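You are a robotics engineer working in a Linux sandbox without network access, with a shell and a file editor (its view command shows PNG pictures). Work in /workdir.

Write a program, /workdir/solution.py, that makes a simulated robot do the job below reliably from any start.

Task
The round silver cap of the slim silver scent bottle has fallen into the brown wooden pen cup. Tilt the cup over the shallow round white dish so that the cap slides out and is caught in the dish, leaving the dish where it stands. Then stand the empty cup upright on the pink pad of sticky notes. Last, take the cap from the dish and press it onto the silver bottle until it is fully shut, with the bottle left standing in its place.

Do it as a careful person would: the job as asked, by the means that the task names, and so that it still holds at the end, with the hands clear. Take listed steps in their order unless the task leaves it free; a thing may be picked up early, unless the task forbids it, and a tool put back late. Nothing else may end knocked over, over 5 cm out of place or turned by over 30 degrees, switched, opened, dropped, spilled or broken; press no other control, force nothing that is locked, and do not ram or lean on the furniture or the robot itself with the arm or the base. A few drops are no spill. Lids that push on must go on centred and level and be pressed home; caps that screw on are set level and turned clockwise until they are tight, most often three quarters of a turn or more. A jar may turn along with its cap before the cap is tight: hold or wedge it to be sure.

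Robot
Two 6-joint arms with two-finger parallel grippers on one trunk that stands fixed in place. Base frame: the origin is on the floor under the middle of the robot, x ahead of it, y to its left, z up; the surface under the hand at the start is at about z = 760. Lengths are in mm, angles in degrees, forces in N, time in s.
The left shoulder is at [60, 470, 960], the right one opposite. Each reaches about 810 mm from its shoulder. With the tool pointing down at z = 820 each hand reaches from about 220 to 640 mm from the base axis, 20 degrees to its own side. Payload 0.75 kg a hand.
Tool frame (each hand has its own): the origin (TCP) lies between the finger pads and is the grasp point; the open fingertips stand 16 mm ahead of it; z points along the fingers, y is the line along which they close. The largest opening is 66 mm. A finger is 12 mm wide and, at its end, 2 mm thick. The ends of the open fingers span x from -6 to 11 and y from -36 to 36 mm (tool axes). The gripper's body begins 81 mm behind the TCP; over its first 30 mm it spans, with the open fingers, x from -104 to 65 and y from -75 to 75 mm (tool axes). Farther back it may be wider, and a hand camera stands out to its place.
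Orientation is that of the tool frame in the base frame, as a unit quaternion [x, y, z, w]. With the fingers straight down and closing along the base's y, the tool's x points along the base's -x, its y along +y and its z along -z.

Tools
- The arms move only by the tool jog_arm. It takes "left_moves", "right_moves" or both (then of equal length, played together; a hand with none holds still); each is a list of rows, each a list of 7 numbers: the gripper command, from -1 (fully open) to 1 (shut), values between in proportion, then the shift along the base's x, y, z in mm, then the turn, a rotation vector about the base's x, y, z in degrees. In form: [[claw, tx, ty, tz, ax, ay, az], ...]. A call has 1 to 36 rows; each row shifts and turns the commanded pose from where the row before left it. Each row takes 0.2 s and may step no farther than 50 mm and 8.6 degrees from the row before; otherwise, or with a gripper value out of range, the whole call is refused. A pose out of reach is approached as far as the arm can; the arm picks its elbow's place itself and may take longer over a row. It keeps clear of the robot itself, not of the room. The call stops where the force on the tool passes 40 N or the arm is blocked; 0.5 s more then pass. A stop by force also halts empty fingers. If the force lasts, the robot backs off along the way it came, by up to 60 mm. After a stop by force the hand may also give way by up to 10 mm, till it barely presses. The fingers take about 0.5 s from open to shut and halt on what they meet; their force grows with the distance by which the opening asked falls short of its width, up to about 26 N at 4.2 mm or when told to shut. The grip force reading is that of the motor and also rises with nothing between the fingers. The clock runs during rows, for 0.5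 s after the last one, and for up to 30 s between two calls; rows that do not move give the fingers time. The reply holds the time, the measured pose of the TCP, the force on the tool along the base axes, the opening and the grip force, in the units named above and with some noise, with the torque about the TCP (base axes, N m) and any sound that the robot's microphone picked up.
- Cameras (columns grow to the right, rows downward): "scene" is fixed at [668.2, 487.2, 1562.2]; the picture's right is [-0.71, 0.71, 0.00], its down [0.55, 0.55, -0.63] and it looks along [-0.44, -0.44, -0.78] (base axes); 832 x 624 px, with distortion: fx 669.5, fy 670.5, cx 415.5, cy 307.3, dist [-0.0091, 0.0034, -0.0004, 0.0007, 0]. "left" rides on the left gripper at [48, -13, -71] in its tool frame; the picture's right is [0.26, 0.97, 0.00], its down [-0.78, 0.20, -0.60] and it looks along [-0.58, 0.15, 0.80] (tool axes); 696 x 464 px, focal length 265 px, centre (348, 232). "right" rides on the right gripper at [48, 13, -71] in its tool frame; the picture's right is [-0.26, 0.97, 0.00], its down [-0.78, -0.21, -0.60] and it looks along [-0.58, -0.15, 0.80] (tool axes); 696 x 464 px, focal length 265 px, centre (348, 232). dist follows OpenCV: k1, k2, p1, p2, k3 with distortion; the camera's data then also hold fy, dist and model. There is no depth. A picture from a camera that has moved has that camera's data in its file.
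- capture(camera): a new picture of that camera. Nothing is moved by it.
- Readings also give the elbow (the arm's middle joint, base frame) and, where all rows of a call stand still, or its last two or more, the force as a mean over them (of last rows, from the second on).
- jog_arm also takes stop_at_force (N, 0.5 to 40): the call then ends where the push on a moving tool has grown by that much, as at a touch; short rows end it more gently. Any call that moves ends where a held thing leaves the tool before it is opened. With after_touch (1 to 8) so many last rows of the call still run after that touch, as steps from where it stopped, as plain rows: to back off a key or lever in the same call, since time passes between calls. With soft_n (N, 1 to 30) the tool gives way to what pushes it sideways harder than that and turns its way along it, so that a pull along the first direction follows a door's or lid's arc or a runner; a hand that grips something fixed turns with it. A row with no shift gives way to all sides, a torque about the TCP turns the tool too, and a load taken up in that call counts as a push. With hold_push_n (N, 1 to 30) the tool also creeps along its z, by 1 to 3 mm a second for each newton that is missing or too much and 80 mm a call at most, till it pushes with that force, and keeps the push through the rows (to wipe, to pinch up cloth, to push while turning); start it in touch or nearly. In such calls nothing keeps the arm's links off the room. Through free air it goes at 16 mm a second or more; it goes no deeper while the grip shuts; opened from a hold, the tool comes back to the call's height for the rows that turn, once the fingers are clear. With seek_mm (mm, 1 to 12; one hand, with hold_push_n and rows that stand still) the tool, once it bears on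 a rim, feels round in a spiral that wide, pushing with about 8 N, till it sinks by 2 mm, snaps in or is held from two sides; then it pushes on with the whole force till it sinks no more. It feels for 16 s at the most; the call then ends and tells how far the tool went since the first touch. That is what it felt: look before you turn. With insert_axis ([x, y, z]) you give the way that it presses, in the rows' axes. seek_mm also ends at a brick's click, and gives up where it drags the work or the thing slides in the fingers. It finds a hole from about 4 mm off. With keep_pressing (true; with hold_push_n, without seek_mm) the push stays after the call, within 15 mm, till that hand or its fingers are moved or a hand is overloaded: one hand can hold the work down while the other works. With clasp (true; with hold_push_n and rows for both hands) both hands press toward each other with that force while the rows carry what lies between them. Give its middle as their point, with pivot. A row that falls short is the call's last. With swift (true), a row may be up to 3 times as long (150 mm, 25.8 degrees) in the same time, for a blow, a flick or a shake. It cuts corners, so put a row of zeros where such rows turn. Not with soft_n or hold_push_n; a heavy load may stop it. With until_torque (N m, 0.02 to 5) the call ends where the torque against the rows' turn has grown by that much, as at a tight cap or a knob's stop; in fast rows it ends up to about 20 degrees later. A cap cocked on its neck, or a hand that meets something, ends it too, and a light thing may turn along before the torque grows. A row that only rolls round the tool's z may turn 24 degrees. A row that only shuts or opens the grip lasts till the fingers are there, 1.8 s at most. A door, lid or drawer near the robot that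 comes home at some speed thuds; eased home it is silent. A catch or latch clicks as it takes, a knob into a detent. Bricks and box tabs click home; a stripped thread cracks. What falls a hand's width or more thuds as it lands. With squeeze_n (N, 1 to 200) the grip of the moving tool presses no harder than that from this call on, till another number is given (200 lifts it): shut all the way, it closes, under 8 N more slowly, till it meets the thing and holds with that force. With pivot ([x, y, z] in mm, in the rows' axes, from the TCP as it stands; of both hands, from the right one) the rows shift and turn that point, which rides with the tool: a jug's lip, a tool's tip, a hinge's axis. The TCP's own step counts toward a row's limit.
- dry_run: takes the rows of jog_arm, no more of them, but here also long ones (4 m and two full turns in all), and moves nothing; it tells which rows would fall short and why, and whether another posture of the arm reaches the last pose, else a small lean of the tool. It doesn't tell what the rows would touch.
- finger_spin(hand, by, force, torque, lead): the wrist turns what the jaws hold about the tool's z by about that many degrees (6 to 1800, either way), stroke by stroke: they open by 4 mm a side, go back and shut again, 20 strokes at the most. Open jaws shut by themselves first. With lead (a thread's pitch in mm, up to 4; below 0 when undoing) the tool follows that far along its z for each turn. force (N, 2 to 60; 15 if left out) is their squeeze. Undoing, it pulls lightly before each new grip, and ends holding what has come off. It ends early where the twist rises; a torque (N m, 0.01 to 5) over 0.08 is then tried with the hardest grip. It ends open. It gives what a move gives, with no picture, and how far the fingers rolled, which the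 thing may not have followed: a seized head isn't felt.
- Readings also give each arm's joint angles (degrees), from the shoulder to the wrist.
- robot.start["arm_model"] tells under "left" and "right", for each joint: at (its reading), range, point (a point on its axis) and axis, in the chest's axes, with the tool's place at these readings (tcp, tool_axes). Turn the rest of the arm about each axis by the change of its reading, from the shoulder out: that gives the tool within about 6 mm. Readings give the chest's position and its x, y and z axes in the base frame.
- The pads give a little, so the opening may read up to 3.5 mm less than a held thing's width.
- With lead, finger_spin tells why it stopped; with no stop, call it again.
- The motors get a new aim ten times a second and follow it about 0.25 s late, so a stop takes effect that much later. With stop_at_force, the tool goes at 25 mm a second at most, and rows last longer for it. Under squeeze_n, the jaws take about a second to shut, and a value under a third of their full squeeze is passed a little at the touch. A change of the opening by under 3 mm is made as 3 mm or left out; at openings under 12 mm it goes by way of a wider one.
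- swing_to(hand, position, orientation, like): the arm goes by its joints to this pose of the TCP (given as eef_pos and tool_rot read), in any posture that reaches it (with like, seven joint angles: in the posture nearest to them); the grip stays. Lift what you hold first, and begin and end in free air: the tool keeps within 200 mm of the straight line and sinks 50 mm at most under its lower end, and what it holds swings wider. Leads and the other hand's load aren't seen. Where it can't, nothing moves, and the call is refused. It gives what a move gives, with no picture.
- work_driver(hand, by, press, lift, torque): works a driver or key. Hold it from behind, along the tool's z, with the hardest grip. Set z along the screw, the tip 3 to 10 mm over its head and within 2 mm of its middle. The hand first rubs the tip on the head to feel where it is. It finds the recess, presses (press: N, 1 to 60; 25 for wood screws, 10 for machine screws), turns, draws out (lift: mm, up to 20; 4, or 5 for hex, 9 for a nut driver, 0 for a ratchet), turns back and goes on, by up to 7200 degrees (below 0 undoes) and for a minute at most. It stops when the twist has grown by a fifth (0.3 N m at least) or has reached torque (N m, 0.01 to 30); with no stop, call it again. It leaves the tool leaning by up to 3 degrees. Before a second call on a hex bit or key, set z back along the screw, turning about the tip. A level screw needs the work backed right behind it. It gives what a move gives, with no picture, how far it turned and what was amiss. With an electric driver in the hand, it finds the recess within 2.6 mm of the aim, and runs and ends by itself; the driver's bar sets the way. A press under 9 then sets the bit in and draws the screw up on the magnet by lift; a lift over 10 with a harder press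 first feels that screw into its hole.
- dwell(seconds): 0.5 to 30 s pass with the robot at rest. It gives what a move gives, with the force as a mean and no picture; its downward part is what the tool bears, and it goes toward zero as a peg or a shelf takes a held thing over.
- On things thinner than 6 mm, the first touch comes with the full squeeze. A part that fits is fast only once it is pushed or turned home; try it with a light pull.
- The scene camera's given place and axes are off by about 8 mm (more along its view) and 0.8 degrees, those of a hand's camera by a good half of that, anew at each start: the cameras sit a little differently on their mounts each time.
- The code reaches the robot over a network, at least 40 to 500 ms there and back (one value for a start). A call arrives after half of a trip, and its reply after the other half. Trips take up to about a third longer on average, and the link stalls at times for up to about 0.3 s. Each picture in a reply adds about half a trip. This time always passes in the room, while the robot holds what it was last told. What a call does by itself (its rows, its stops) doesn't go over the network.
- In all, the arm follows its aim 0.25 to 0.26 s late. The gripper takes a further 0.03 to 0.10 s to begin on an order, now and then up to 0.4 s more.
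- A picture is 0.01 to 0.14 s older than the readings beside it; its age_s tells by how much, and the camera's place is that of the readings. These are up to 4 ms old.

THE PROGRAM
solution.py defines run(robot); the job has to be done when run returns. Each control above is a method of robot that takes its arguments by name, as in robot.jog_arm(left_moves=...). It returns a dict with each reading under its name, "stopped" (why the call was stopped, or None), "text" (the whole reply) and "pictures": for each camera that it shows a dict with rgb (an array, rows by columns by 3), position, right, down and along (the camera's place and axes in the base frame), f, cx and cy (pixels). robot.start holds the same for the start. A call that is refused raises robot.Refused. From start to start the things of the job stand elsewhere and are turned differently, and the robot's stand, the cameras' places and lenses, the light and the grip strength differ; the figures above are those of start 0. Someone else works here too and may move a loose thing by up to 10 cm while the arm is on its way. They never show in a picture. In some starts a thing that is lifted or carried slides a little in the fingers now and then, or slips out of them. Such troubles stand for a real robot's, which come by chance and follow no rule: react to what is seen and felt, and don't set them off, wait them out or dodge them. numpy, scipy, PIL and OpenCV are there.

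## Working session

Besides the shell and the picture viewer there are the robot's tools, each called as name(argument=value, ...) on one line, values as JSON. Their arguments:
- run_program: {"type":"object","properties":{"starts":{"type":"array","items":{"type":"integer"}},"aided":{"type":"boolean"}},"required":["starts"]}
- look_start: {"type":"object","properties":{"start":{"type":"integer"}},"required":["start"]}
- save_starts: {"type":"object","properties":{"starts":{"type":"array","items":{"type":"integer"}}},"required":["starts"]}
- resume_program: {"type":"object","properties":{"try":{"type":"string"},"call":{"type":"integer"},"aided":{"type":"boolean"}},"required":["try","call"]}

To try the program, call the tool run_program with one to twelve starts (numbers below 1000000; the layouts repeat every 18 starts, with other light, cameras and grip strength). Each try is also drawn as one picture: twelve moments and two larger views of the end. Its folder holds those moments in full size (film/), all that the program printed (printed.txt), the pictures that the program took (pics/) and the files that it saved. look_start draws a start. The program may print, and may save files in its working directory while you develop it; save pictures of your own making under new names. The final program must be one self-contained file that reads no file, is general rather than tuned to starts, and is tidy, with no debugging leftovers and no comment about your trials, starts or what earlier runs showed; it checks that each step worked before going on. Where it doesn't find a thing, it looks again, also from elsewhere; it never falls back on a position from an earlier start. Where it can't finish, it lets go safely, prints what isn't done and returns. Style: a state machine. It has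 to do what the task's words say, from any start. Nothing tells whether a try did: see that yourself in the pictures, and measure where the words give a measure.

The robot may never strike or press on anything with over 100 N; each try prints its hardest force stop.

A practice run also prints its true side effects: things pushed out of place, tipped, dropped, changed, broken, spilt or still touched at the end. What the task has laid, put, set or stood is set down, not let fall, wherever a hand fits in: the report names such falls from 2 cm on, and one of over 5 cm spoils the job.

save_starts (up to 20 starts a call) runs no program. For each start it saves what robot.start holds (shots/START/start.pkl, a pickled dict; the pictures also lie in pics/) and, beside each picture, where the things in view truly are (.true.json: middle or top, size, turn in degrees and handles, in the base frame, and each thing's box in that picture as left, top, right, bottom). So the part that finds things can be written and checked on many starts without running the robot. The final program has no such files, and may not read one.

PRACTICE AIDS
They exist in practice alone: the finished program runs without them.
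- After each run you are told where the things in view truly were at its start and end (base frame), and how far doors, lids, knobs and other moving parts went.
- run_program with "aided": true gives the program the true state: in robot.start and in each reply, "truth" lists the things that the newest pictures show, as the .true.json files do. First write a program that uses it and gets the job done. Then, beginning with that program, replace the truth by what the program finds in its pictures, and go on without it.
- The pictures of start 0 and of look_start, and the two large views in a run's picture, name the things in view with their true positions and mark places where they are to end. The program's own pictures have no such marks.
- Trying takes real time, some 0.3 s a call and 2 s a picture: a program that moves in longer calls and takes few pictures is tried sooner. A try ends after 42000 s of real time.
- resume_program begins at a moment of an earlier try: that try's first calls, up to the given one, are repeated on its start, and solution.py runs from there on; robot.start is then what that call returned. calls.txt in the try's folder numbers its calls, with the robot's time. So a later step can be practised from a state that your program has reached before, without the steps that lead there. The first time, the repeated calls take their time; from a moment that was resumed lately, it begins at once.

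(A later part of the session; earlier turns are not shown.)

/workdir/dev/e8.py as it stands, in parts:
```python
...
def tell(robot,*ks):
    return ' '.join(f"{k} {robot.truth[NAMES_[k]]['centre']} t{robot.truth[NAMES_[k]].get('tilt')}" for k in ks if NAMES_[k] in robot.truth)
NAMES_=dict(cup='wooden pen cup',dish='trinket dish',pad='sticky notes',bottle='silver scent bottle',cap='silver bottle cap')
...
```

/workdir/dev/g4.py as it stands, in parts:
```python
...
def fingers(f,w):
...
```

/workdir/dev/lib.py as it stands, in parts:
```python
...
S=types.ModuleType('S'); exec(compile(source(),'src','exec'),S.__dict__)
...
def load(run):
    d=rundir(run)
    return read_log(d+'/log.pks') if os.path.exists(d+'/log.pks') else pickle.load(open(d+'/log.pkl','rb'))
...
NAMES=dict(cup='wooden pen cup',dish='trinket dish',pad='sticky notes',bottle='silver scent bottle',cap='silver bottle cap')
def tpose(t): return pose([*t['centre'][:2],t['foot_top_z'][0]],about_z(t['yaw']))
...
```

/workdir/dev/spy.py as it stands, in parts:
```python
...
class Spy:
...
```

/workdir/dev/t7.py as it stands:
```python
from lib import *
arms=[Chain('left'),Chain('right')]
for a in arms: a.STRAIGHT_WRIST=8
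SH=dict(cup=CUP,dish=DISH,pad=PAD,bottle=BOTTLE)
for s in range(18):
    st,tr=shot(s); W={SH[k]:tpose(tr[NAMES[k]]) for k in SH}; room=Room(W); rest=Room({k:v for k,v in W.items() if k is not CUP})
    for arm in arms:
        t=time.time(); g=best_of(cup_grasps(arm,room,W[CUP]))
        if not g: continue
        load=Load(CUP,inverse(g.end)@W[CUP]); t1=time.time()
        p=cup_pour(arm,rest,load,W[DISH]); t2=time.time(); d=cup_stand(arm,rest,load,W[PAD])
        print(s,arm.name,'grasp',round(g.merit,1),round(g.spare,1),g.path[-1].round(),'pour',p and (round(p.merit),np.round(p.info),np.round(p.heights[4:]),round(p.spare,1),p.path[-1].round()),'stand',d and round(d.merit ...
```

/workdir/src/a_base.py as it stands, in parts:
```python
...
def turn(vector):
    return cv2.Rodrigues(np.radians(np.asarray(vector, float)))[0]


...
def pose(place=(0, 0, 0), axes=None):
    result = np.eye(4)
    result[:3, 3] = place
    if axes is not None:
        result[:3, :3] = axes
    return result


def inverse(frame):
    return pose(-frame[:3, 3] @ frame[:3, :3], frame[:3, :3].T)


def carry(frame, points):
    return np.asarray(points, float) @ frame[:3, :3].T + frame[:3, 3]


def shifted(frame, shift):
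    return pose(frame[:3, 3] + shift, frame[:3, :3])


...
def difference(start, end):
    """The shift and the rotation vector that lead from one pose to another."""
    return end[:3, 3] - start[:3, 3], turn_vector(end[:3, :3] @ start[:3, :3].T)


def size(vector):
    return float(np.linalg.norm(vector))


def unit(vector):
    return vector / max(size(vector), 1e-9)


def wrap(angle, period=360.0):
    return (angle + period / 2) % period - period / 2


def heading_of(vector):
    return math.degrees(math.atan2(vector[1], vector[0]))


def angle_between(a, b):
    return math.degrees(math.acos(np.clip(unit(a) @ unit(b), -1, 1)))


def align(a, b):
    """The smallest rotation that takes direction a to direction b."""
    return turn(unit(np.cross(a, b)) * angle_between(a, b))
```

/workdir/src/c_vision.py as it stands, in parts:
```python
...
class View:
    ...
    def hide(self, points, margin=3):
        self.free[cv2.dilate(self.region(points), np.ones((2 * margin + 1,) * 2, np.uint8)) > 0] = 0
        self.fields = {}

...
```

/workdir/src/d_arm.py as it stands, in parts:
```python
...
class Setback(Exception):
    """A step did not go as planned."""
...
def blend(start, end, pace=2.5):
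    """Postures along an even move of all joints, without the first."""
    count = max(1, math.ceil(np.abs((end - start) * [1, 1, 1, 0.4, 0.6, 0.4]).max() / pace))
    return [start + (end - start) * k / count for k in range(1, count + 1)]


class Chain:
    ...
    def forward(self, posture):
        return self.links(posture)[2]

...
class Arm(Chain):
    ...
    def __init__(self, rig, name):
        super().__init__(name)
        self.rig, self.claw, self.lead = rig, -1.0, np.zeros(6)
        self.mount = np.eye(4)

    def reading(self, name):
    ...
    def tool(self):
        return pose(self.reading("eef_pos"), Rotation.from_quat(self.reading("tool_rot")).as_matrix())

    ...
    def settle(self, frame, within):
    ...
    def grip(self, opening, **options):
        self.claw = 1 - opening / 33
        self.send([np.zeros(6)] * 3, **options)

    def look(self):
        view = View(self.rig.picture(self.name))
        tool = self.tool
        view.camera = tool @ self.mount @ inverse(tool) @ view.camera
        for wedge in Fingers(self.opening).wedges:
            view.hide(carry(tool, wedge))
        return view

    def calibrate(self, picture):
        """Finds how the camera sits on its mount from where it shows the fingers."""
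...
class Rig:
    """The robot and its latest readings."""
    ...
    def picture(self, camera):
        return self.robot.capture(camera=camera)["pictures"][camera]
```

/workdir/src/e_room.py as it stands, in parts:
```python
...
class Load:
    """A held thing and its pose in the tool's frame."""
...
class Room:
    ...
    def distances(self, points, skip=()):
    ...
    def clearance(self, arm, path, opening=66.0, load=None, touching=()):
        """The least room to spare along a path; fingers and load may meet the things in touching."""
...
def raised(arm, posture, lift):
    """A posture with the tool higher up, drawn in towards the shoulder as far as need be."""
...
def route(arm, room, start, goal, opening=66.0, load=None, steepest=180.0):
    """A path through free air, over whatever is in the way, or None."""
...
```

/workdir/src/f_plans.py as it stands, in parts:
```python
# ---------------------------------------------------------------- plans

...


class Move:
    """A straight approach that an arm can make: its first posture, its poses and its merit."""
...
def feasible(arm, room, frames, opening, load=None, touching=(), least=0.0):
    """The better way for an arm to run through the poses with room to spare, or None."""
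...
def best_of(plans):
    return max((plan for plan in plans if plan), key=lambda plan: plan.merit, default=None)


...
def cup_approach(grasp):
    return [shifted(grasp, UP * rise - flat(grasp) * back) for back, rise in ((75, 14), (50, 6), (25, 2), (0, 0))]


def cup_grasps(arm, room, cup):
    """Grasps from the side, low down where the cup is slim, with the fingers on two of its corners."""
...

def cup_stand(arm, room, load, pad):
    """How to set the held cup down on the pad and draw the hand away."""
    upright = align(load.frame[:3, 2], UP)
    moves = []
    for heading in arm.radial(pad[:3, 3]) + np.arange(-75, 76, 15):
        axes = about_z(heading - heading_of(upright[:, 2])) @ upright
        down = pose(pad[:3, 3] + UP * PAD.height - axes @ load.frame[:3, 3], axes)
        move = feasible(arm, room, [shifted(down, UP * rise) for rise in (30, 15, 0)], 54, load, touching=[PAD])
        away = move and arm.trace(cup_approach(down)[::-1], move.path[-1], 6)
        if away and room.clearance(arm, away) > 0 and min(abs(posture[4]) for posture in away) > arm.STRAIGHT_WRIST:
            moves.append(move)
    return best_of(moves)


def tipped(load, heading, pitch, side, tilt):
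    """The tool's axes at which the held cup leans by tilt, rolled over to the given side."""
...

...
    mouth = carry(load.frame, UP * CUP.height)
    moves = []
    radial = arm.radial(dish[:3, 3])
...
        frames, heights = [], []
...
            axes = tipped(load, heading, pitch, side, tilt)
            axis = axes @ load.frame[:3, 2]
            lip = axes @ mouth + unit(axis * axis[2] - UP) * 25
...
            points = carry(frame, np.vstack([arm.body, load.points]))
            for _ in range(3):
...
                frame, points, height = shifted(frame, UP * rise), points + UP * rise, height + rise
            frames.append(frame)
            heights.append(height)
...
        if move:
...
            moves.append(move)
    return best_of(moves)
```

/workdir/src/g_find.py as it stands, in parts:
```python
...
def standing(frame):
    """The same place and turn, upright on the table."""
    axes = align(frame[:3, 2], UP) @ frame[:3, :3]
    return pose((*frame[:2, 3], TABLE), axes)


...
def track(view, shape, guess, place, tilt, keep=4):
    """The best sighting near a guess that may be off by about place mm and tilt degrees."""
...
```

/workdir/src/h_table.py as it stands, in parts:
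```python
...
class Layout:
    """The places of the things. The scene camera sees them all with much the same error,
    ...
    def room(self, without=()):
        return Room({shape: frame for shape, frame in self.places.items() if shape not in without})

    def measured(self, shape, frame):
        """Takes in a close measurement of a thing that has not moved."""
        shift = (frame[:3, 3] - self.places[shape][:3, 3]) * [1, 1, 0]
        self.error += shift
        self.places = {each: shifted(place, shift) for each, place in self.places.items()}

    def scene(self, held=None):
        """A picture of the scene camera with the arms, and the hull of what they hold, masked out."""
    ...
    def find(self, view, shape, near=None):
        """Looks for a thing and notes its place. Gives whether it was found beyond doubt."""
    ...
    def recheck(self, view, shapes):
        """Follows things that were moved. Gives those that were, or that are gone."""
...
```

```bash
cd /workdir; python3 - <<'EOF'
import re
s=open('src/f_plans.py').read()
i=s.index('def cup_pour')
s=s[:i]+'''def cup_pour(arm, room, load, dish):
    """A roll of the cup through POURING_TILTS, with its lip low over the dish and aimed at its middle."""
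    mouth = carry(load.frame, UP * CUP.height)
    moves = []
    radial = arm.radial(dish[:3, 3])
    for heading, pitch, side in itertools.product(radial + np.arange(-60, 61, 15), (0, 11, 22), (1, -1)):
        frames, heights = [], []
        for tilt in POURING_TILTS:
            axes = tipped(load, heading, pitch, side, tilt)
            axis = axes @ load.frame[:3, 2]
            lip = axes @ mouth + unit(axis * axis[2] - UP) * 25
            height = np.interp(tilt, [50, 90, 110], [150, 65, 42])
            frame = pose(dish[:3, 3] - unit(axis * [1, 1, 0]) * 26 + UP * height - lip, axes)
            points = carry(frame, np.vstack([arm.body, load.points]))
            for _ in range(3):
                rise = max(0.0, 12 - room.distances(points, [BOTTLE]).min())
                frame, points, height = shifted(frame, UP * rise), points + UP * rise, height + rise
            frames.append(frame)
            heights.append(height)
        move = feasible(arm, room, frames, 54, load, least=-1.0)
        if move:
            move.merit -= 0.3 * heights[-5] + heights[-2]
            move.heights, move.info = heights, (heading - radial, pitch, side)
            moves.append(move)
    return best_of(moves)


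'''
s=s.replace('''# ---------------------------------------------------------------- plans

''','''# ---------------------------------------------------------------- plans

POURING_TILTS = (50, 70, 90, 100, 110, 120, 130, 138, 146, 153)


''')
open('src/f_plans.py','w').write(s)
s=open('dev/t7.py').read()
s=s.replace(',[50,70,90,100,110,116,122,128,134])',')').replace('round(heading_of(p.way)),','')
open('dev/t7.py','w').write(s)
EOF
python3 dev/t7.py
```

```text
0 left grasp 27.6 8.2 [ 28.  31. 129. -27. -38.  11.] pour (-68, array([-60.,  22.,  -1.]), array([42., 43., 53., 67., 74., 86.]), 2.8, array([ 30.,  47.,  94., 104.,  89.,  27.])) stand 28.4 [0.03 0.21 0.02]
1 left grasp 22.7 7.6 [  8.  25. 149. -47. -53.   5.] pour (-63, array([-45.,  22.,  -1.]), array([42., 43., 53., 67., 74., 86.]), 3.7, array([ 28.,  34., 126., 116.,  90.,   6.])) stand 28.3 [0.02 0.21 0.01]
2 left grasp 27.7 8.2 [ 38.  31. 128. -15. -36.   6.] pour (-68, array([30., 22.,  1.]), array([42., 43., 53., 67., 74., 86.]), 3.7, array([  54.,   49.,   89., -137.,   66.,  -16.])) stand 28.5 [0.03 0.18 0.02]
3 left grasp 28.4 8.2 [ 49.  32. 126.  30. -36. -13.] pour (-68, array([-30.,  22.,  -1.]), array([42., 43., 53., 67., 74., 86.]), 3.7, array([ 41.,  51.,  85., 136.,  64.,  18.])) stand 29.0 [0.03 0.18 0.02]
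4 left grasp 24.8 5.2 [ 50.  38. 108.  28. -25. -18.] pour (-69, array([30., 22.,  1.]), array([42., 43., 53., 67., 74., 86.]), 3.7, array([  68.,   53.,   80., -136.,   62.,  -20.])) stand 28.9 [0.03 0.15 0.02]
4 right grasp 21.3 8.2 [ 63.  55.  70.  97. -32. -75.] pour (-64, array([30., 22.,  1.]), array([42., 43., 53., 67., 74., 86.]), 3.7, array([ 38.,  38., 117., 138.,  79.,   6.])) stand None [0.01 0.21 0.  ]
5 left grasp 21.0 8.2 [ 62.  56.  68. 110. -56. -68.] pour (-74, array([-15.,  11.,  -1.]), array([48., 56., 61., 67., 74., 86.]), 3.7, array([ 56.,  56.,  72., 156.,  50.,   8.])) stand 29.5 [0.02 0.14 0.02]
5 right grasp 18.8 8.2 [ 61.  55.  71. 101. -40. -72.] pour (-64, array([30., 22.,  1.]), array([42., 43., 53., 67., 74., 86.]), 3.7, array([ 33.,  37., 119., 138.,  80.,   5.])) stand None [0.01 0.19 0.  ]
6 left grasp 27.9 8.2 [ 18.  34. 119. -90. -53.  32.] pour (-66, array([-30.,  22.,  -1.]), array([42., 43., 53., 67., 74., 86.]), 3.7, array([ 41.,  44.,  99., 138.,  70.,  13.])) stand 28.8 [0.03 0.19 0.02]
7 left grasp 25.5 8.2 [  3.  26. 146. -77. -55.  10.] pour (-64, array([45., 22.,  1.]), array([42., 43., 53., 67., 74., 86.]), 3.7, array([  65.,   36.,  120., -117.,   87.,  -10.])) stand 28.3 [0.02 0.2  0.01]
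8 left grasp 25.9 8.2 [ 29.  42.  99.  52. -25. -36.] pour (-68, array([-45.,  22.,  -1.]), array([42., 43., 53., 67., 74., 86.]), 3.7, array([ 29.,  50.,  85., 119.,  75.,  27.])) stand 29.5 [0.02 0.19 0.02]
9 left grasp 27.4 8.2 [  25.   36.  114. -100.  -57.   36.] pour (-66, array([30., 22.,  1.]), array([42., 43., 53., 67., 74., 86.]), 3.7, array([  68.,   45.,   98., -138.,   70.,  -13.])) stand 28.4 [0.02 0.19 0.02]
9 right grasp 7.4 0.6 [ 61.  54.  68.  51.  13. -60.] pour (-81, array([30., 22.,  1.]), array([45., 52., 67., 74., 87., 99.]), 3.6, array([ 46.,  43., 107., 141.,  82.,   7.])) stand None [0.01 0.2  0.  ]
10 left grasp 26.4 8.2 [ 48.  27. 139.  64. -50. -15.] pour (-65, array([-30.,  22.,  -1.]), array([42., 43., 53., 67., 74., 86.]), 3.7, array([ 14.,  39., 113., 138.,  77.,   7.])) stand 28.5 [0.02 0.21 0.02]
11 left grasp 28.5 8.2 [ 53.  36. 115.  25. -29. -14.] pour None stand 21.9 [0.03 0.12 0.01]
11 right grasp 21.9 8.2 [ 68.  54.  74.  98. -38. -70.] pour (-67, array([-30.,  22.,   1.]), array([42., 43., 53., 67., 74., 86.]), 3.7, array([ 58.,  40., 111.,  45., -77., 149.])) stand 18.2 [0.02 0.2  0.  ]
12 left grasp 27.8 8.2 [ 46.  31. 128.  31. -38. -13.] pour (-67, array([-30.,  22.,  -1.]), array([42., 43., 53., 67., 74., 86.]), 3.7, array([ 41.,  47.,  92., 137.,  67.,  15.])) stand 29.4 [0.03 0.18 0.02]
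13 left grasp 27.5 8.2 [ 54.  36. 115. 106. -61. -34.] pour (-64, array([30., 22.,  1.]), array([42., 43., 53., 67., 74., 86.]), 3.7, array([  66.,   36.,  122., -137.,   82.,   -4.])) stand 28.5 [0.03 0.21 0.01]
14 left grasp 26.0 8.2 [ 48.  40. 103. 103. -58. -44.] pour (-66, array([-30.,  22.,  -1.]), array([42., 43., 53., 67., 74., 86.]), 3.7, array([ 32.,  43., 104., 138.,  73.,  11.])) stand 28.4 [0.03 0.2  0.01]
15 left grasp 28.5 8.2 [ 49.  32. 123.  45. -37. -20.] pour (-74, array([-45.,  11.,  -1.]), array([48., 56., 61., 67., 74., 86.]), 2.3, array([ 36.,  54.,  78., 119.,  72.,  31.])) stand 28.5 [0.03 0.16 0.01]
16 left grasp 28.1 8.2 [ 25.  29. 132. -74. -50.  22.] pour (-65, array([30., 22.,  1.]), array([42., 43., 53., 67., 74., 86.]), 3.7, array([  67.,   39.,  114., -138.,   78.,   -7.])) stand 28.1 [0.02 0.2  0.01]
17 left grasp 27.9 8.2 [ 27.  35. 116. -80. -47.  34.] pour (-74, array([-45.,  11.,  -1.]), array([48., 56., 61., 67., 74., 86.]), 3.7, array([ 37.,  56.,  73., 118.,  71.,  33.])) stand 29.5 [0.03 0.18 0.02]
```

```bash
cd /workdir; python3 - <<'EOF'
s=open('src/f_plans.py').read()
s=s.replace('* 26 + UP','* 28 + UP')
open('src/f_plans.py','w').write(s)
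s=open('src/d_arm.py').read()
s=s.replace('''        self.mount = np.eye(4)
''','''        self.mount, self.load = np.eye(4), None
''')
open('src/d_arm.py','w').write(s)
EOF
cat > src/j_job.py <<'EOF'
# ---------------------------------------------------------------- the job

PARKED = np.array([0.0, -35.0, 120.0, 0.0, 80.0, 0.0])


class Job:
    """The state machine. Each state is a method that checks its own result and gives the next state."""

    def __init__(self, robot):
        self.rig = Rig(robot)
        self.layout = Layout(self.rig)
        self.arm = self.rig.arms[0]

    def note(self, *what):
        pass

    # -- helpers

    def room(self):
        return self.layout.room([self.arm.load.shape] if self.arm.load else [])

    def travel(self, goal, steepest=180.0):
        arm = self.arm
        path = route(arm, self.room(), arm.joints, goal, max(arm.opening, 20), arm.load, steepest)
        if path is None:
            raise Setback(f"the {arm.name} arm has no free way")
        arm.run(path)

    def anything_moved(self):
        load = self.arm.load
        view = self.layout.scene(carry(self.arm.tool, load.points) if load else None)
        moved = self.layout.recheck(view, [shape for shape in self.layout.places if not load or shape is not load.shape])
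        self.note("moved", [NAMES[shape] for shape in moved])
        return bool(moved)

    def check_load(self, view=None):
        """Measures anew how the held thing sits in the fingers."""
        arm, shape = self.arm, self.arm.load.shape
        seen = track(view or arm.look(), shape, arm.tool @ arm.load.frame, 4, 5)
        self.note("load", round(seen.fit, 2), round(seen.share, 2), difference(arm.load.frame, inverse(arm.tool) @ seen.frame), arm.opening)
        if seen.fit < GOOD_FIT[shape]:
            raise Setback(f"the {NAMES[shape]} is not seen in the hand")
        arm.load = Load(shape, inverse(arm.tool) @ seen.frame)

    # -- states

    def survey(self):
        for self.arm in self.rig.arms:
            self.arm.calibrate(self.rig.picture(self.arm.name))
            self.arm.run(blend(self.arm.joints, PARKED, 4))
        view = self.layout.scene()
        for shape in (CUP, DISH, PAD, BOTTLE):
            if not self.layout.find(view, shape):
                self.not_found(shape)
        return self.reach_cup

    def reach_cup(self):
        layout, plans = self.layout, []
        rest = layout.room([CUP])
        for arm in self.rig.arms:
            grasp = best_of(cup_grasps(arm, layout.room(), layout[CUP]))
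            if grasp:
                load = Load(CUP, inverse(grasp.end) @ layout[CUP])
                later = cup_pour(arm, rest, load, layout[DISH]), cup_stand(arm, rest, load, layout[PAD])
                if all(later):
                    grasp.merit += sum(move.merit for move in later)
                    plans.append(grasp)
        self.plan = best_of(plans)
        if not self.plan:
            raise Setback("no arm can take the cup, tilt it and set it down")
        if self.plan.arm is not self.arm:
            self.travel(PARKED)
        self.arm = self.plan.arm
        self.travel(self.plan.path[0])
        return self.reach_cup if self.anything_moved() else self.take_cup

    def take_cup(self):
        arm, planned = self.arm, self.layout[CUP]
        held, cup = inverse(self.plan.end) @ planned, planned
        for step, doubt in ((1, 12), (2, 4), (3, 3), (3, 2)):
            seen = track(arm.look(), CUP, cup, doubt, 2.5)
            self.note("cup", round(seen.fit, 2), round(seen.share, 2), seen.frame[:3, 3])
            if seen.fit < GOOD_FIT[CUP]:
                raise Setback("the cup is not where it was")
            cup = seen.frame
            grasp = pose(cup[:3, 3], align(UP, cup[:3, 2]) @ planned[:3, :3]) @ inverse(held)
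            arm.move(cup_approach(grasp)[step], 8, within=2)
        self.layout.measured(CUP, cup)
        arm.grip(0)
        if arm.opening < 45:
            raise Setback("the fingers missed the cup")
        arm.load = Load(CUP, held)
        arm.move(shifted(arm.tool, UP * 20), 8)
        self.check_load()
        return self.reach_dish

    def reach_dish(self):
        self.plan = cup_pour(self.arm, self.room(), self.arm.load, self.layout[DISH])
        if not self.plan:
            raise Setback("the cup cannot be tilted over the dish")
        self.note("pour", self.plan.info, np.round(self.plan.heights))
        self.travel(self.plan.path[0], 70)
        return self.reach_dish if self.anything_moved() else self.pour

    def pour(self):
        arm, path = self.arm, self.plan.path
        for tilt, posture in zip(POURING_TILTS[1:], path[1:]):
            arm.run(blend(arm.joints, posture, 2 if tilt <= 90 else 0.35))
            if tilt == 90:
                arm.settle(arm.forward(posture), 3)
            self.watch(tilt)
        back = [raised(arm, posture, 25) for posture in path[::-1]]
        arm.run([step for a, b in zip([arm.joints, *back], back) for step in blend(a, b)])
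        self.check_load()
        return self.reach_pad

    def reach_pad(self):
        self.plan = cup_stand(self.arm, self.room(), self.arm.load, self.layout[PAD])
        if not self.plan:
            raise Setback("the cup cannot be set on the pad")
        self.travel(self.plan.path[0])
        return self.reach_pad if self.anything_moved() else self.stand_cup

    def stand_cup(self):
        arm, pad = self.arm, self.layout[PAD]
        heading = heading_of(self.plan.end[:3, 2])
        for rise, doubt in ((20, 10), (8, 5), (3, 3), (-2, 3)):
            view = arm.look()
            self.check_load(view)
            view.hide(carry(arm.tool, arm.load.points), 4)
            seen = track(view, PAD, pad, doubt, 2)
            self.note("pad", round(seen.fit, 2), round(seen.share, 2), seen.frame[:3, 3])
            if seen.fit > GOOD_FIT[PAD] and seen.share > 0.15:
                pad = seen.frame
            arm.move(shifted(set_down(arm.load, pad, heading), UP * rise), 5, within=2 if rise > 0 else None)
        self.watch("down")
        cup = arm.tool @ arm.load.frame
        arm.load = None
        arm.grip(66)
        arm.move(cup_approach(arm.tool)[0], 8)
        seen = track(arm.look(), CUP, cup, 4, 3)
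        self.note("stood", round(seen.fit, 2), carry(inverse(pad), seen.frame[:3, 3]), angle_between(seen.frame[:3, 2], pad[:3, 2]))
        self.layout.places[CUP] = shifted(standing(seen.frame), UP * PAD.height)
        return self.find_cap


EOF
python3 - <<'EOF'
s=open('/workdir/src/f_plans.py').read()
old=s[s.index('def cup_stand'):s.index('        move = feasible(arm, room, [shifted(down')]
new='''def set_down(load, pad, heading):
    """The tool's pose, of the given heading, at which the held cup stands in the middle of the pad."""
    axes = align(load.frame[:3, 2], pad[:3, 2])
    axes = turn(pad[:3, 2] * wrap(heading - heading_of(axes[:, 2]))) @ axes
    return pose(carry(pad, UP * PAD.height) - axes @ load.frame[:3, 3], axes)


def cup_stand(arm, room, load, pad):
    """How to set the held cup down on the pad and draw the hand away."""
    moves = []
    for heading in arm.radial(pad[:3, 3]) + np.arange(-75, 76, 15):
        down = set_down(load, pad, heading)
'''
open('/workdir/src/f_plans.py','w').write(s.replace(old,new))
EOF
cat > dev/e10.py <<'EOF'
import sys; sys.path.insert(0,'/workdir/dev')
from lib import *
from e8 import tell,NAMES_
import traceback
class Dev(S.Job):
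    def note(s,*w): print(s.rig.robot.calls,*w,'|',tell(s.rig.robot,*{'cup':['cup'],'load':['cup'],'pad':['pad','cup'],'stood':['cup','pad'],'moved':['cup','dish','pad','bottle']}.get(w[0],[])))
    def not_found(s,sh):
        print('NOT FOUND',S.NAMES[sh]); s.layout.places[sh]=tpose(s.rig.robot.truth[NAMES_[S.NAMES[sh]]])
    def watch(s,t):
        r=s.rig.robot; r.tag=f'tau{t}'; a=s.arm
        if t=='down' or t in(90,120,138,146,153):
            s.rig.picture('scene'); c=a.tool@a.load.frame
            print(r.calls,t,'pred',carry(c,CUP.middle),round(angle_between(c[:3,2],UP)),tell(r,'cup','cap'),r.truth[NAMES_['cup']]['foot_top_z'],a.opening)
    def find_cap(s):
        r=s.rig.robot; D=s.layout[DISH][:3,3]; room=s.room()
        s.travel(S.PARKED); r.tag='clear'; s.rig.picture('scene'); print('clear call',r.calls,tell(r,'cap','dish'))
        s.arm=arm=min(s.rig.arms,key=lambda a:size(a.shoulder-D))
        for dh,pt,dist in((0,75,110),(0,75,50),(50,75,50),(-50,75,50)):
            ax=aim(arm.radial(D)+dh,pt); F=pose(D+UP*20-ax[:,2]*dist+ax[:,0]*(dist*.6-10),ax); q=arm.posture(F,arm.joints)
            if q is None or room.clearance(arm,[q])<0: print('skip',dh,pt); continue
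            s.travel(q); r.tag=f'cap {dh} {pt} {dist}'; arm.look()
        s.travel(S.PARKED)
        c,d=r.truth[NAMES_['cap']],r.truth[NAMES_['dish']]
        print('cap',np.array(c['centre'])-[*d['centre'][:2],760],c['tilt'],c['yaw'],file=s.out)
def drive(job,state):
    while state:
        job.rig.robot.tag=state.__name__; print('--',state.__name__,job.rig.robot.calls); state=state()
def run(robot):
    so=sys.stdout; sys.stdout=open('dbg.txt','w',buffering=1)
    try:
        job=Dev(Spy(robot)); job.out=so; drive(job,job.survey)
    except Exception: traceback.print_exc(file=sys.stdout); print(traceback.format_exc()[-200:],file=so)
    finally: sys.stdout=so
EOF
cp dev/e10.py solution.py; cd dev; python3 -c "import e10"
```

```text
(no output)
```

run_program(starts=[0,1,2,4,6,11], aided=true)

```text
start 0: the program ran to its end; ended at 103 s after 49 calls; force stops 0; side effects: chrome scent/cap tipped; wood cup is still touched; picture: runs/014_start0/film.png
truly, at the start (base frame, mm): wooden pen cup middle [451.0, 201.0, 812.0], turned -167.0 degrees; trinket dish middle [405.0, 81.0, 772.0], turned 174.0 degrees; sticky notes middle [421.0, 358.0, 765.0], turned 78.0 degrees; silver scent bottle middle [357.0, -24.0, 819.0], turned -131.0 degrees; silver bottle cap middle [451.0, 201.0, 787.0], turned -167.0 degrees; mug middle [595.0, -280.0, 807.0], turned -80.0 degrees; mug middle [665.0, -180.0, 807.0], turned -125.0 degrees; creased handkerchief middle [668.0, 147.0, 777.0], its own corners [[526.0, 285.0, 778.0], [528.0, 26.0, 780.0], [793.0, 20.0, 777.0], [791.0, 279.0, 781.0]], 100% lying open; teaspoon middle [490.0, -320.0, 767.0], turned -78.0 degrees; table ironing board middle [665.0, 150.0, 768.0], turned -90.0 degrees
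truly, at the end (base frame, mm): wooden pen cup middle [409.0, 367.0, 862.0], turned 180.0 degrees; trinket dish middle [405.0, 81.0, 772.0], turned 174.0 degrees; sticky notes middle [421.0, 358.0, 765.0], turned 78.0 degrees; silver scent bottle middle [357.0, -24.0, 819.0], turned -131.0 degrees; silver bottle cap middle [411.0, 108.0, 785.0], turned 9.0 degrees; table ironing board middle [665.0, 150.0, 768.0], turned -90.0 degrees; creased handkerchief middle [668.0, 147.0, 777.0], its own corners [[526.0, 285.0, 778.0], [528.0, 26.0, 780.0], [793.0, 20.0, 777.0], [791.0, 279.0, 781.0]], 100% lying open; teaspoon middle [490.0, -320.0, 767.0], turned -78.0 degrees; lid middle [670.0, -460.0, 970.0], turned -90.0 degrees; spray bottle trigger middle [664.0, -574.0, 985.0], turned to -0.0 degrees (shut 0.0, open 20.0); sponge middle [540.0, -610.0, 776.0]; water bottle middle [670.0, -460.0, 866.0], turned -90.0 degrees
truly, parts that move: dial turns from 0 (shut) to 355 (open) degrees: 0 at the start, 0 to 0 on the way, 0 at the end; spray bottle trigger turns from 0 (shut) to 20 (open) degrees: -0 at the start, -0 to -0 on the way, -0 at the end
                                                                        ~~~~~^^
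  File "src", line 1162, in stand_cup
  File "src", line 1075, in check_load
S.Setback: the cup is not seen in the hand

start 1: the program ran to its end; ended at 168 s after 73 calls; force stops 0; side effects: chrome scent/cap tipped; picture: runs/014_start1/film.png
truly, at the start (base frame, mm): wooden pen cup middle [376.0, 305.0, 812.0], turned 68.0 degrees; trinket dish middle [344.0, 154.0, 772.0], turned 90.0 degrees; sticky notes middle [368.0, 562.0, 765.0], turned 72.0 degrees; silver scent bottle middle [363.0, -66.0, 819.0], turned -52.0 degrees; silver bottle cap middle [376.0, 305.0, 787.0], turned 68.0 degrees; mobile phone middle [525.0, 575.0, 765.0], turned 76.0 degrees; power bank middle [515.0, 675.0, 771.0], turned 108.0 degrees; teaspoon middle [490.0, -220.0, 767.0], turned -78.0 degrees; mug middle [595.0, -180.0, 807.0], turned -80.0 degrees; grey lead plug middle [641.0, 538.0, 763.0], turned 113.0 degrees; mug middle [665.0, -80.0, 807.0], turned -125.0 degrees
truly, at the end (base frame, mm): wooden pen cup middle [367.0, 561.0, 822.0], turned 78.0 degrees; trinket dish middle [344.0, 154.0, 772.0], turned 90.0 degrees; sticky notes middle [368.0, 562.0, 765.0], turned 72.0 degrees; silver scent bottle middle [363.0, -66.0, 819.0], turned -52.0 degrees; spray bottle trigger middle [664.0, -474.0, 985.0], turned to -0.0 degrees (shut 0.0, open 20.0); sponge middle [540.0, -510.0, 776.0]; mobile phone middle [525.0, 575.0, 765.0], turned 76.0 degrees; lid middle [670.0, -360.0, 970.0], turned -90.0 degrees; silver bottle cap middle [361.0, 164.0, 787.0], turned -166.0 degrees; teaspoon middle [490.0, -220.0, 767.0], turned -78.0 degrees; spray bottle middle [670.0, -510.0, 895.0], turned -80.0 degrees
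truly, parts that move: spray bottle trigger turns from 0 (shut) to 20 (open) degrees: -0 at the start, -0 to -0 on the way, -0 at the end; dial turns from 0 (shut) to 355 (open) degrees: 0 at the start, 0 to 0 on the way, 0 at the end
cap [17. 10. 27.] 180 -166.0

start 2: the program ran to its end; ended at 146 s after 81 calls; force stops 0; side effects: chrome scent/cap tipped; picture: runs/014_start2/film.png
truly, at the start (base frame, mm): wooden pen cup middle [422.0, 152.0, 812.0], turned -168.0 degrees; trinket dish middle [495.0, 41.0, 772.0], turned -1.0 degrees; sticky notes middle [561.0, 240.0, 765.0], turned 5.0 degrees; silver scent bottle middle [429.0, -139.0, 819.0], turned -4.0 degrees; silver bottle cap middle [422.0, 152.0, 787.0], turned -168.0 degrees
truly, at the end (base frame, mm): wooden pen cup middle [563.0, 238.0, 822.0], turned -132.0 degrees; trinket dish middle [495.0, 41.0, 772.0], turned -1.0 degrees; sticky notes middle [561.0, 240.0, 765.0], turned 5.0 degrees; silver scent bottle middle [429.0, -139.0, 819.0], turned -4.0 degrees; teaspoon middle [590.0, -420.0, 767.0], turned -78.0 degrees
truly, parts that move: dial turns from 0 (shut) to 355 (open) degrees: 0 at the start, 0 to 0 on the way, 0 at the end
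cap [-12.   1.  20.] 90 -16.0

start 4: the program ran to its end; ended at 32 s after 23 calls; force stops 0; side effects: wood cup is still touched; picture: runs/014_start4/film.png
truly, at the start (base frame, mm): wooden pen cup middle [456.0, 66.0, 812.0], turned 24.0 degrees; trinket dish middle [384.0, -84.0, 772.0], turned 162.0 degrees; sticky notes middle [361.0, 178.0, 765.0], turned 98.0 degrees; silver scent bottle middle [524.0, -176.0, 819.0], turned 146.0 degrees; silver bottle cap middle [456.0, 66.0, 787.0], turned 24.0 degrees
truly, at the end (base frame, mm): wooden pen cup middle [453.0, 68.0, 818.0], turned 25.0 degrees; trinket dish middle [384.0, -84.0, 772.0], turned 162.0 degrees; sticky notes middle [361.0, 178.0, 765.0], turned 98.0 degrees; silver scent bottle middle [524.0, -176.0, 819.0], turned 146.0 degrees; silver bottle cap middle [458.0, 65.0, 793.0], turned 24.0 degrees; table ironing board middle [715.0, 0.0, 768.0], turned -90.0 degrees; creased handkerchief middle [718.0, -3.0, 777.0], its own corners [[576.0, 135.0, 778.0], [578.0, -124.0, 780.0], [843.0, -130.0, 777.0], [841.0, 129.0, 781.0]], 100% lying open; teaspoon middle [540.0, -470.0, 767.0], turned -78.0 degrees
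                                                                         ~~~~~^^
  File "src", line 1127, in take_cup
  File "src", line 1075, in check_load
S.Setback: the cup is not seen in the hand

start 6: the program ran to its end; ended at 148 s after 73 calls; force stops 0; side effects: chrome scent/cap tipped; picture: runs/014_start6/film.png
truly, at the start (base frame, mm): wooden pen cup middle [398.0, 193.0, 812.0], turned -29.0 degrees; trinket dish middle [425.0, 26.0, 772.0], turned 64.0 degrees; sticky notes middle [454.0, 423.0, 765.0], turned -52.0 degrees; silver scent bottle middle [404.0, -135.0, 819.0], turned -45.0 degrees; silver bottle cap middle [398.0, 193.0, 787.0], turned -29.0 degrees
truly, at the end (base frame, mm): wooden pen cup middle [456.0, 422.0, 822.0], turned 22.0 degrees; trinket dish middle [425.0, 26.0, 772.0], turned 64.0 degrees; sticky notes middle [454.0, 423.0, 765.0], turned -52.0 degrees; silver scent bottle middle [404.0, -135.0, 819.0], turned -45.0 degrees
cap [-5. 12. 20.] 90 178.0

start 11: the program ran to its end; ended at 123 s after 66 calls; force stops 0; side effects: chrome scent/cap tipped; picture: runs/014_start11/film.png
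truly, at the start (base frame, mm): wooden pen cup middle [415.0, 67.0, 812.0], turned 141.0 degrees; trinket dish middle [431.0, -117.0, 772.0], turned -87.0 degrees; sticky notes middle [544.0, 11.0, 765.0], turned -156.0 degrees; silver scent bottle middle [429.0, -221.0, 819.0], turned -70.0 degrees; silver bottle cap middle [415.0, 67.0, 787.0], turned 141.0 degrees; mobile phone middle [625.0, 275.0, 765.0], turned 76.0 degrees
truly, at the end (base frame, mm): wooden pen cup middle [545.0, 12.0, 822.0], turned 151.0 degrees; trinket dish middle [431.0, -117.0, 772.0], turned -87.0 degrees; sticky notes middle [544.0, 11.0, 765.0], turned -156.0 degrees; silver scent bottle middle [429.0, -221.0, 819.0], turned -70.0 degrees; index card middle [595.0, 505.0, 761.0], turned -82.0 degrees; teaspoon middle [590.0, -520.0, 767.0], turned -78.0 degrees
cap [-17.   7.  20.] 90 -38.0
```

```bash
cd /workdir; for s in 0 1 4; do echo == $s; cut -c1-210 runs/014_start$s/dbg.txt | grep -v '^ *\(File\|\^\|~\)' ; done; for s in 2 6 11; do echo == $s;  grep -E "load|call|pred|NOT|stood|moved \['" runs/014_start$s/dbg.txt | cut -c1-200; done
```

```text
== 0
-- survey 0
-- reach_cup 5
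10 moved [] | cup [451.0, 201.0, 812.0] t0 dish [405.0, 81.0, 772.0] t0 pad [421.0, 358.0, 765.0] t0 bottle [357.0, -24.0, 819.0] t0
-- take_cup 10
11 cup 1.24 1.0 [458.59 209.61 755.83] | cup [451.0, 201.0, 812.0] t0
15 cup 1.17 1.0 [458.87 209.43 756.06] | cup [451.0, 201.0, 812.0] t0
17 cup 1.06 1.0 [458.49 208.68 756.25] | cup [451.0, 201.0, 812.0] t0
19 cup 1.15 0.78 [458.35 208.65 756.55] | cup [451.0, 201.0, 812.0] t0
23 load 1.16 0.61 (array([-1.47, -0.61, -1.39]), array([-1.01, -0.13, -0.5 ])) 54.9 | cup [450.0, 200.0, 831.0] t0
-- reach_dish 23
23 pour (np.float64(-45.00000000000001), 11, -1) [150. 108.  65.  54.  46.  53.  59.  64.  74.  84.] | 
28 moved [] | cup [339.0, 51.0, 898.0] t53 dish [405.0, 81.0, 772.0] t0 pad [421.0, 358.0, 765.0] t0 bottle [357.0, -24.0, 819.0] t0
-- pour 28
31 90 pred [341.83  48.79 849.78] 90 cup [342.0, 55.0, 845.0] t89 cap [326.0, 39.0, 833.0] t97 [798.0, 892.0] 52.1
35 120 pred [370.47  45.62 858.66] 120 cup [368.0, 54.0, 849.0] t115 cap [326.0, 39.0, 833.0] t97 [785.0, 912.0] 52.1
38 138 pred [397.25  47.63 882.41] 138 cup [391.0, 56.0, 870.0] t131 cap [326.0, 39.0, 833.0] t97 [797.0, 943.0] 52.1
   [call 39 None ['heard: thud'] ]
40 146 pred [399.    55.57 892.31] 146 cup [392.0, 62.0, 879.0] t139 cap [411.0, 108.0, 785.0] t107 [806.0, 952.0] 52.1
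42 153 pred [400.67  62.52 901.61] 153 cup [393.0, 67.0, 887.0] t146 cap [411.0, 108.0, 785.0] t107 [815.0, 959.0] 52.1
44 load 0.64 0.61 (array([-8.09,  3.3 , -4.63]), array([-4.65,  3.64, -3.9 ])) 52.1 | cup [342.0, 51.0, 920.0] t51
-- reach_pad 44
48 moved [] | cup [409.0, 367.0, 862.0] t23 dish [405.0, 81.0, 772.0] t0 pad [421.0, 358.0, 765.0] t0 bottle [357.0, -24.0, 819.0] t0
-- stand_cup 48
49 load 0.36 0.71 (array([1.29, 1.45, 0.64]), array([-4.19,  1.88, -4.1 ])) 52.1 | cup [409.0, 367.0, 862.0] t23
Traceback (most recent call last):
S.Setback: the cup is not seen in the hand
== 1
-- survey 0
-- reach_cup 5
10 moved [] | cup [376.0, 305.0, 812.0] t0 dish [344.0, 154.0, 772.0] t0 pad [368.0, 562.0, 765.0] t0 bottle [363.0, -66.0, 819.0] t0
-- take_cup 10
11 cup 1.26 1.0 [381.64 310.07 772.88] | cup [376.0, 305.0, 812.0] t0
13 cup 1.17 1.0 [381.82 309.02 771.61] | cup [376.0, 305.0, 812.0] t0
16 cup 1.16 1.0 [380.9  309.72 770.25] | cup [376.0, 305.0, 812.0] t0
19 cup 1.12 0.68 [380.05 309.23 769.02] | cup [376.0, 305.0, 812.0] t0
24 load 1.26 0.54 (array([-1.84, -1.32, -1.37]), array([ 1.66,  0.03, -0.68])) 55.2 | cup [376.0, 306.0, 832.0] t2
-- reach_dish 24
24 pour (np.float64(60.0), 22, 1) [150. 108.  65.  54.  42.  46.  54.  64.  73.  84.] | 
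28 moved [] | cup [372.0, 234.0, 903.0] t50 dish [344.0, 154.0, 772.0] t0 pad [368.0, 562.0, 765.0] t0 bottle [363.0, -66.0, 819.0] t0
-- pour 28
31 90 pred [378.33 236.63 850.42] 90 cup [386.0, 226.0, 859.0] t90 cap [371.0, 247.0, 879.0] t52 [816.0, 903.0] 55.2
35 120 pred [395.64 198.56 852.63] 120 cup [403.0, 189.0, 862.0] t121 cap [371.0, 247.0, 879.0] t52 [793.0, 932.0] 55.2
38 138 pred [386.48 182.68 879.99] 138 cup [391.0, 171.0, 891.0] t140 cap [371.0, 247.0, 879.0] t52 [818.0, 963.0] 55.2
   [call 39 None ['heard: thud'] ]
40 146 pred [377.99 180.46 890.89] 146 cup [381.0, 168.0, 902.0] t147 cap [361.0, 164.0, 787.0] t180 [831.0, 973.0] 55.2
42 153 pred [371.88 177.5  901.56] 153 cup [374.0, 165.0, 912.0] t154 cap [361.0, 164.0, 787.0] t180 [843.0, 981.0] 55.2
44 load 1.23 0.55 (array([-0.56,  0.07, -0.29]), array([ 0.09, -0.11, -0.12])) 55.2 | cup [370.0, 236.0, 932.0] t49
-- reach_pad 44
48 moved [] | cup [373.0, 558.0, 840.0] t4 dish [344.0, 154.0, 772.0] t0 pad [368.0, 562.0, 765.0] t0 bottle [363.0, -66.0, 819.0] t0
-- stand_cup 48
49 load 1.23 0.53 (array([ 1.37, -0.24,  0.46]), array([0.13, 0.05, 0.21])) 55.2 | cup [373.0, 558.0, 840.0] t4
49 pad 1.19 0.27 [370.13 562.14 768.57] | pad [368.0, 562.0, 765.0] t0 cup [373.0, 558.0, 840.0] t4
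51 load 1.19 0.54 (array([-1.12, -0.45, -0.26]), array([-0.04, -0.26, -0.2 ])) 55.2 | cup [369.0, 560.0, 841.0] t0
51 pad 1.19 0.28 [370.07 563.85 769.31] | pad [368.0, 562.0, 765.0] t0 cup [369.0, 560.0, 841.0] t0
53 load 1.09 0.53 (array([0.52, 0.27, 0.01]), array([-0.1 ,  0.29,  0.06])) 55.2 | cup [369.0, 562.0, 829.0] t0
53 pad 1.06 0.52 [369.85 563.79 769.47] | pad [368.0, 562.0, 765.0] t0 cup [369.0, 562.0, 829.0] t0
55 load 1.05 0.53 (array([ 0.21, -0.21, -0.03]), array([-0.08,  0.08, -0.13])) 55.2 | cup [369.0, 562.0, 826.0] t1
55 pad 1.08 0.54 [370.07 563.92 769.53] | pad [368.0, 562.0, 765.0] t0 cup [369.0, 562.0, 826.0] t1
57 down pred [365.57 564.51 831.69] 4 cup [367.0, 561.0, 823.0] t0 cap [361.0, 164.0, 787.0] t180 [770.0, 875.0] 55.2
60 stood 1.24 [-0.34 -1.77 15.03] 1.051376359193439 | cup [367.0, 561.0, 822.0] t0 pad [368.0, 562.0, 765.0] t0
-- find_cap 60
clear call 64 cap [361.0, 164.0, 787.0] t180 dish [344.0, 154.0, 772.0] t0
== 4
-- survey 0
-- reach_cup 5
10 moved [] | cup [456.0, 66.0, 812.0] t0 dish [384.0, -84.0, 772.0] t0 pad [361.0, 178.0, 765.0] t0 bottle [524.0, -176.0, 819.0] t0
-- take_cup 10
11 cup 1.19 1.0 [452.93  59.62 764.54] | cup [456.0, 66.0, 812.0] t0
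14 cup 1.16 1.0 [453.16  59.76 764.19] | cup [456.0, 66.0, 812.0] t0
16 cup 1.05 1.0 [453.55  60.27 763.87] | cup [456.0, 66.0, 812.0] t0
18 cup 1.28 0.71 [453.87  60.58 763.72] | cup [456.0, 66.0, 812.0] t0
23 load 0.58 0.61 (array([ 6.57, -0.9 ,  4.58]), array([ 2.15, -0.97, -6.4 ])) 57.1 | cup [453.0, 68.0, 818.0] t13
Traceback (most recent call last):
S.Setback: the cup is not seen in the hand
== 2
26 load 1.22 0.65 (array([0.35, 0.4 , 0.19]), array([ 1.81, -0.55,  1.69])) 55.9 | cup [422.0, 154.0, 828.0] t0
35 90 pred [436.53 -31.24 849.44] 90 cup [444.0, -30.0, 854.0] t92 cap [430.0, -51.0, 843.0] t100 [810.0, 898.0] 55.9
39 120 pred [479.27 -29.67 851.15] 120 cup [486.0, -29.0, 856.0] t123 cap [430.0, -51.0, 843.0] t100 [786.0, 927.0] 55.9
42 138 pred [484.92 -14.33 880.95] 138 cup [494.0, -11.0, 888.0] t141 cap [430.0, -51.0, 843.0] t100 [815.0, 961.0] 55.8
   [call 43 None ['heard: thud'] ]
44 146 pred [485.83  -5.27 900.56] 146 cup [496.0, -1.0, 908.0] t149 cap [483.0, 42.0, 780.0] t90 [837.0, 979.0] 55.8
46 153 pred [484.46   0.26 904.33] 153 cup [495.0, 5.0, 912.0] t156 cap [483.0, 42.0, 780.0] t90 [843.0, 980.0] 55.8
48 load 1.2 0.65 (array([ 0.33,  0.39, -0.06]), array([-0.09, -0.  ,  0.08])) 55.8 | cup [431.0, -20.0, 918.0] t51
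53 load 1.1 0.66 (array([ 0.72, -0.88,  0.14]), array([-0.19,  0.02, -0.15])) 55.8 | cup [555.0, 244.0, 833.0] t3
57 load 1.12 0.66 (array([-1.08,  0.42,  0.01]), array([-0.16, -0.01, -0.03])) 55.8 | cup [559.0, 242.0, 843.0] t1
60 load 1.06 0.66 (array([0.57, 0.67, 0.27]), array([-0.4 ,  0.12,  0.11])) 55.8 | cup [556.0, 242.0, 828.0] t1
62 load 1.08 0.68 (array([-0.49, -0.85,  0.43]), array([ 0.21, -0.26, -0.24])) 55.8 | cup [563.0, 241.0, 823.0] t2
64 down pred [559.32 231.29 827.04] 1 cup [563.0, 238.0, 823.0] t1 cap [483.0, 42.0, 780.0] t90 [770.0, 877.0] 55.8
67 stood 1.26 [ 0.68 -3.49 12.35] 1.2326512445440918 | cup [563.0, 238.0, 822.0] t0 pad [561.0, 240.0, 765.0] t0
clear call 71 cap [483.0, 42.0, 780.0] t90 dish [495.0, 41.0, 772.0] t0
== 6
22 load 1.26 0.57 (array([-0.26, -0.27, -0.44]), array([-2.22, -0.44, -1.95])) 55.5 | cup [400.0, 192.0, 831.0] t0
30 90 pred [370.86 -31.86 849.6 ] 89 cup [364.0, -34.0, 848.0] t87 cap [398.0, 193.0, 787.0] t0 [805.0, 891.0] 54.8
34 120 pred [412.79 -34.72 852.89] 119 cup [406.0, -37.0, 850.0] t115 cap [400.0, -19.0, 826.0] t116 [782.0, 918.0] 54.8
37 138 pred [422.29 -19.92 882.26] 138 cup [415.0, -23.0, 879.0] t134 cap [422.0, -14.0, 850.0] t135 [806.0, 952.0] 54.8
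39 146 pred [422.94 -10.84 895.2 ] 146 cup [414.0, -14.0, 892.0] t142 cap [422.0, -14.0, 850.0] t135 [819.0, 965.0] 54.8
   [call 40 None ['heard: thud'] ]
41 153 pred [421.86  -4.04 904.1 ] 153 cup [413.0, -8.0, 901.0] t150 cap [420.0, 38.0, 780.0] t90 [830.0, 972.0] 54.8
43 load 1.31 0.52 (array([-3.66,  0.63, -0.55]), array([ 1.72, -2.88,  1.66])) 54.8 | cup [354.0, -26.0, 917.0] t48
49 load 1.31 0.47 (array([-3.67, -0.7 , -1.1 ]), array([ 0.93, -1.81, -0.33])) 54.0 | cup [456.0, 419.0, 857.0] t1
51 load 1.3 0.43 (array([-2.83,  1.27, -0.22]), array([-0.77, -2.03,  0.74])) 53.3 | cup [454.0, 420.0, 844.0] t1
53 load 1.13 0.42 (array([ 0.66, -0.72,  0.01]), array([ 0.33,  0.15, -0.17])) 53.3 | cup [455.0, 421.0, 829.0] t1
55 load 1.14 0.42 (array([-0.15, -0.03, -0.2 ]), array([-0.14, -0.02, -0.11])) 53.3 | cup [455.0, 422.0, 825.0] t1
57 down pred [458.33 429.   825.68] 1 cup [456.0, 422.0, 822.0] t0 cap [420.0, 38.0, 780.0] t90 [770.0, 875.0] 53.3
60 stood 1.23 [ 3.35 -0.79 12.55] 1.8387520095485237 | cup [456.0, 422.0, 822.0] t0 pad [454.0, 423.0, 765.0] t0
clear call 64 cap [420.0, 38.0, 780.0] t90 dish [425.0, 26.0, 772.0] t0
== 11
23 load 1.34 0.54 (array([-0.21,  0.08, -1.23]), array([ 0.39, -0.04,  0.55])) 55.0 | cup [415.0, 67.0, 829.0] t0
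28 90 pred [464.94 -56.75 849.18] 90 cup [464.0, -53.0, 848.0] t90 cap [475.0, -31.0, 836.0] t96 [808.0, 888.0] 54.5
32 120 pred [482.61 -91.07 855.23] 120 cup [480.0, -89.0, 850.0] t122 cap [464.0, -89.0, 825.0] t123 [780.0, 921.0] 54.0
35 138 pred [ 472.75 -107.28  883.09] 138 cup [471.0, -104.0, 877.0] t140 cap [426.0, -119.0, 780.0] t90 [804.0, 950.0] 54.0
37 146 pred [ 464.57 -109.6   892.92] 146 cup [464.0, -106.0, 886.0] t148 cap [414.0, -110.0, 780.0] t90 [814.0, 958.0] 54.0
39 153 pred [ 457.65 -110.99  903.21] 153 cup [458.0, -107.0, 896.0] t155 cap [414.0, -110.0, 780.0] t90 [827.0, 965.0] 54.0
41 load 1.2 0.53 (array([-4.99,  0.1 , -3.73]), array([-0.39,  1.57, -0.22])) 54.0 | cup [455.0, -47.0, 918.0] t51
44 load 1.21 0.48 (array([-5.62,  0.23, -0.67]), array([-0.54, -1.64, -0.13])) 52.8 | cup [543.0, 6.0, 854.0] t3
46 load 1.23 0.5 (array([ 0.13, -0.46, -0.67]), array([ 0.35, -0.14,  0.03])) 52.8 | cup [544.0, 10.0, 841.0] t0
48 load 1.12 0.49 (array([0.16, 0.15, 0.18]), array([ 0.06, -0.08,  0.15])) 52.8 | cup [545.0, 10.0, 830.0] t0
50 load 1.08 0.49 (array([ 0.14,  0.05, -0.05]), array([-0.04,  0.14, -0.01])) 52.8 | cup [545.0, 12.0, 826.0] t0
52 down pred [545.89   7.51 823.66] 1 cup [545.0, 12.0, 823.0] t0 cap [414.0, -110.0, 780.0] t90 [770.0, 876.0] 52.8
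55 stood 1.23 [ 1.36  0.28 12.59] 1.1827595281967362 | cup [545.0, 12.0, 822.0] t0 pad [544.0, 11.0, 765.0] t0
clear call 59 cap [414.0, -110.0, 780.0] t90 dish [431.0, -117.0, 772.0] t0
```

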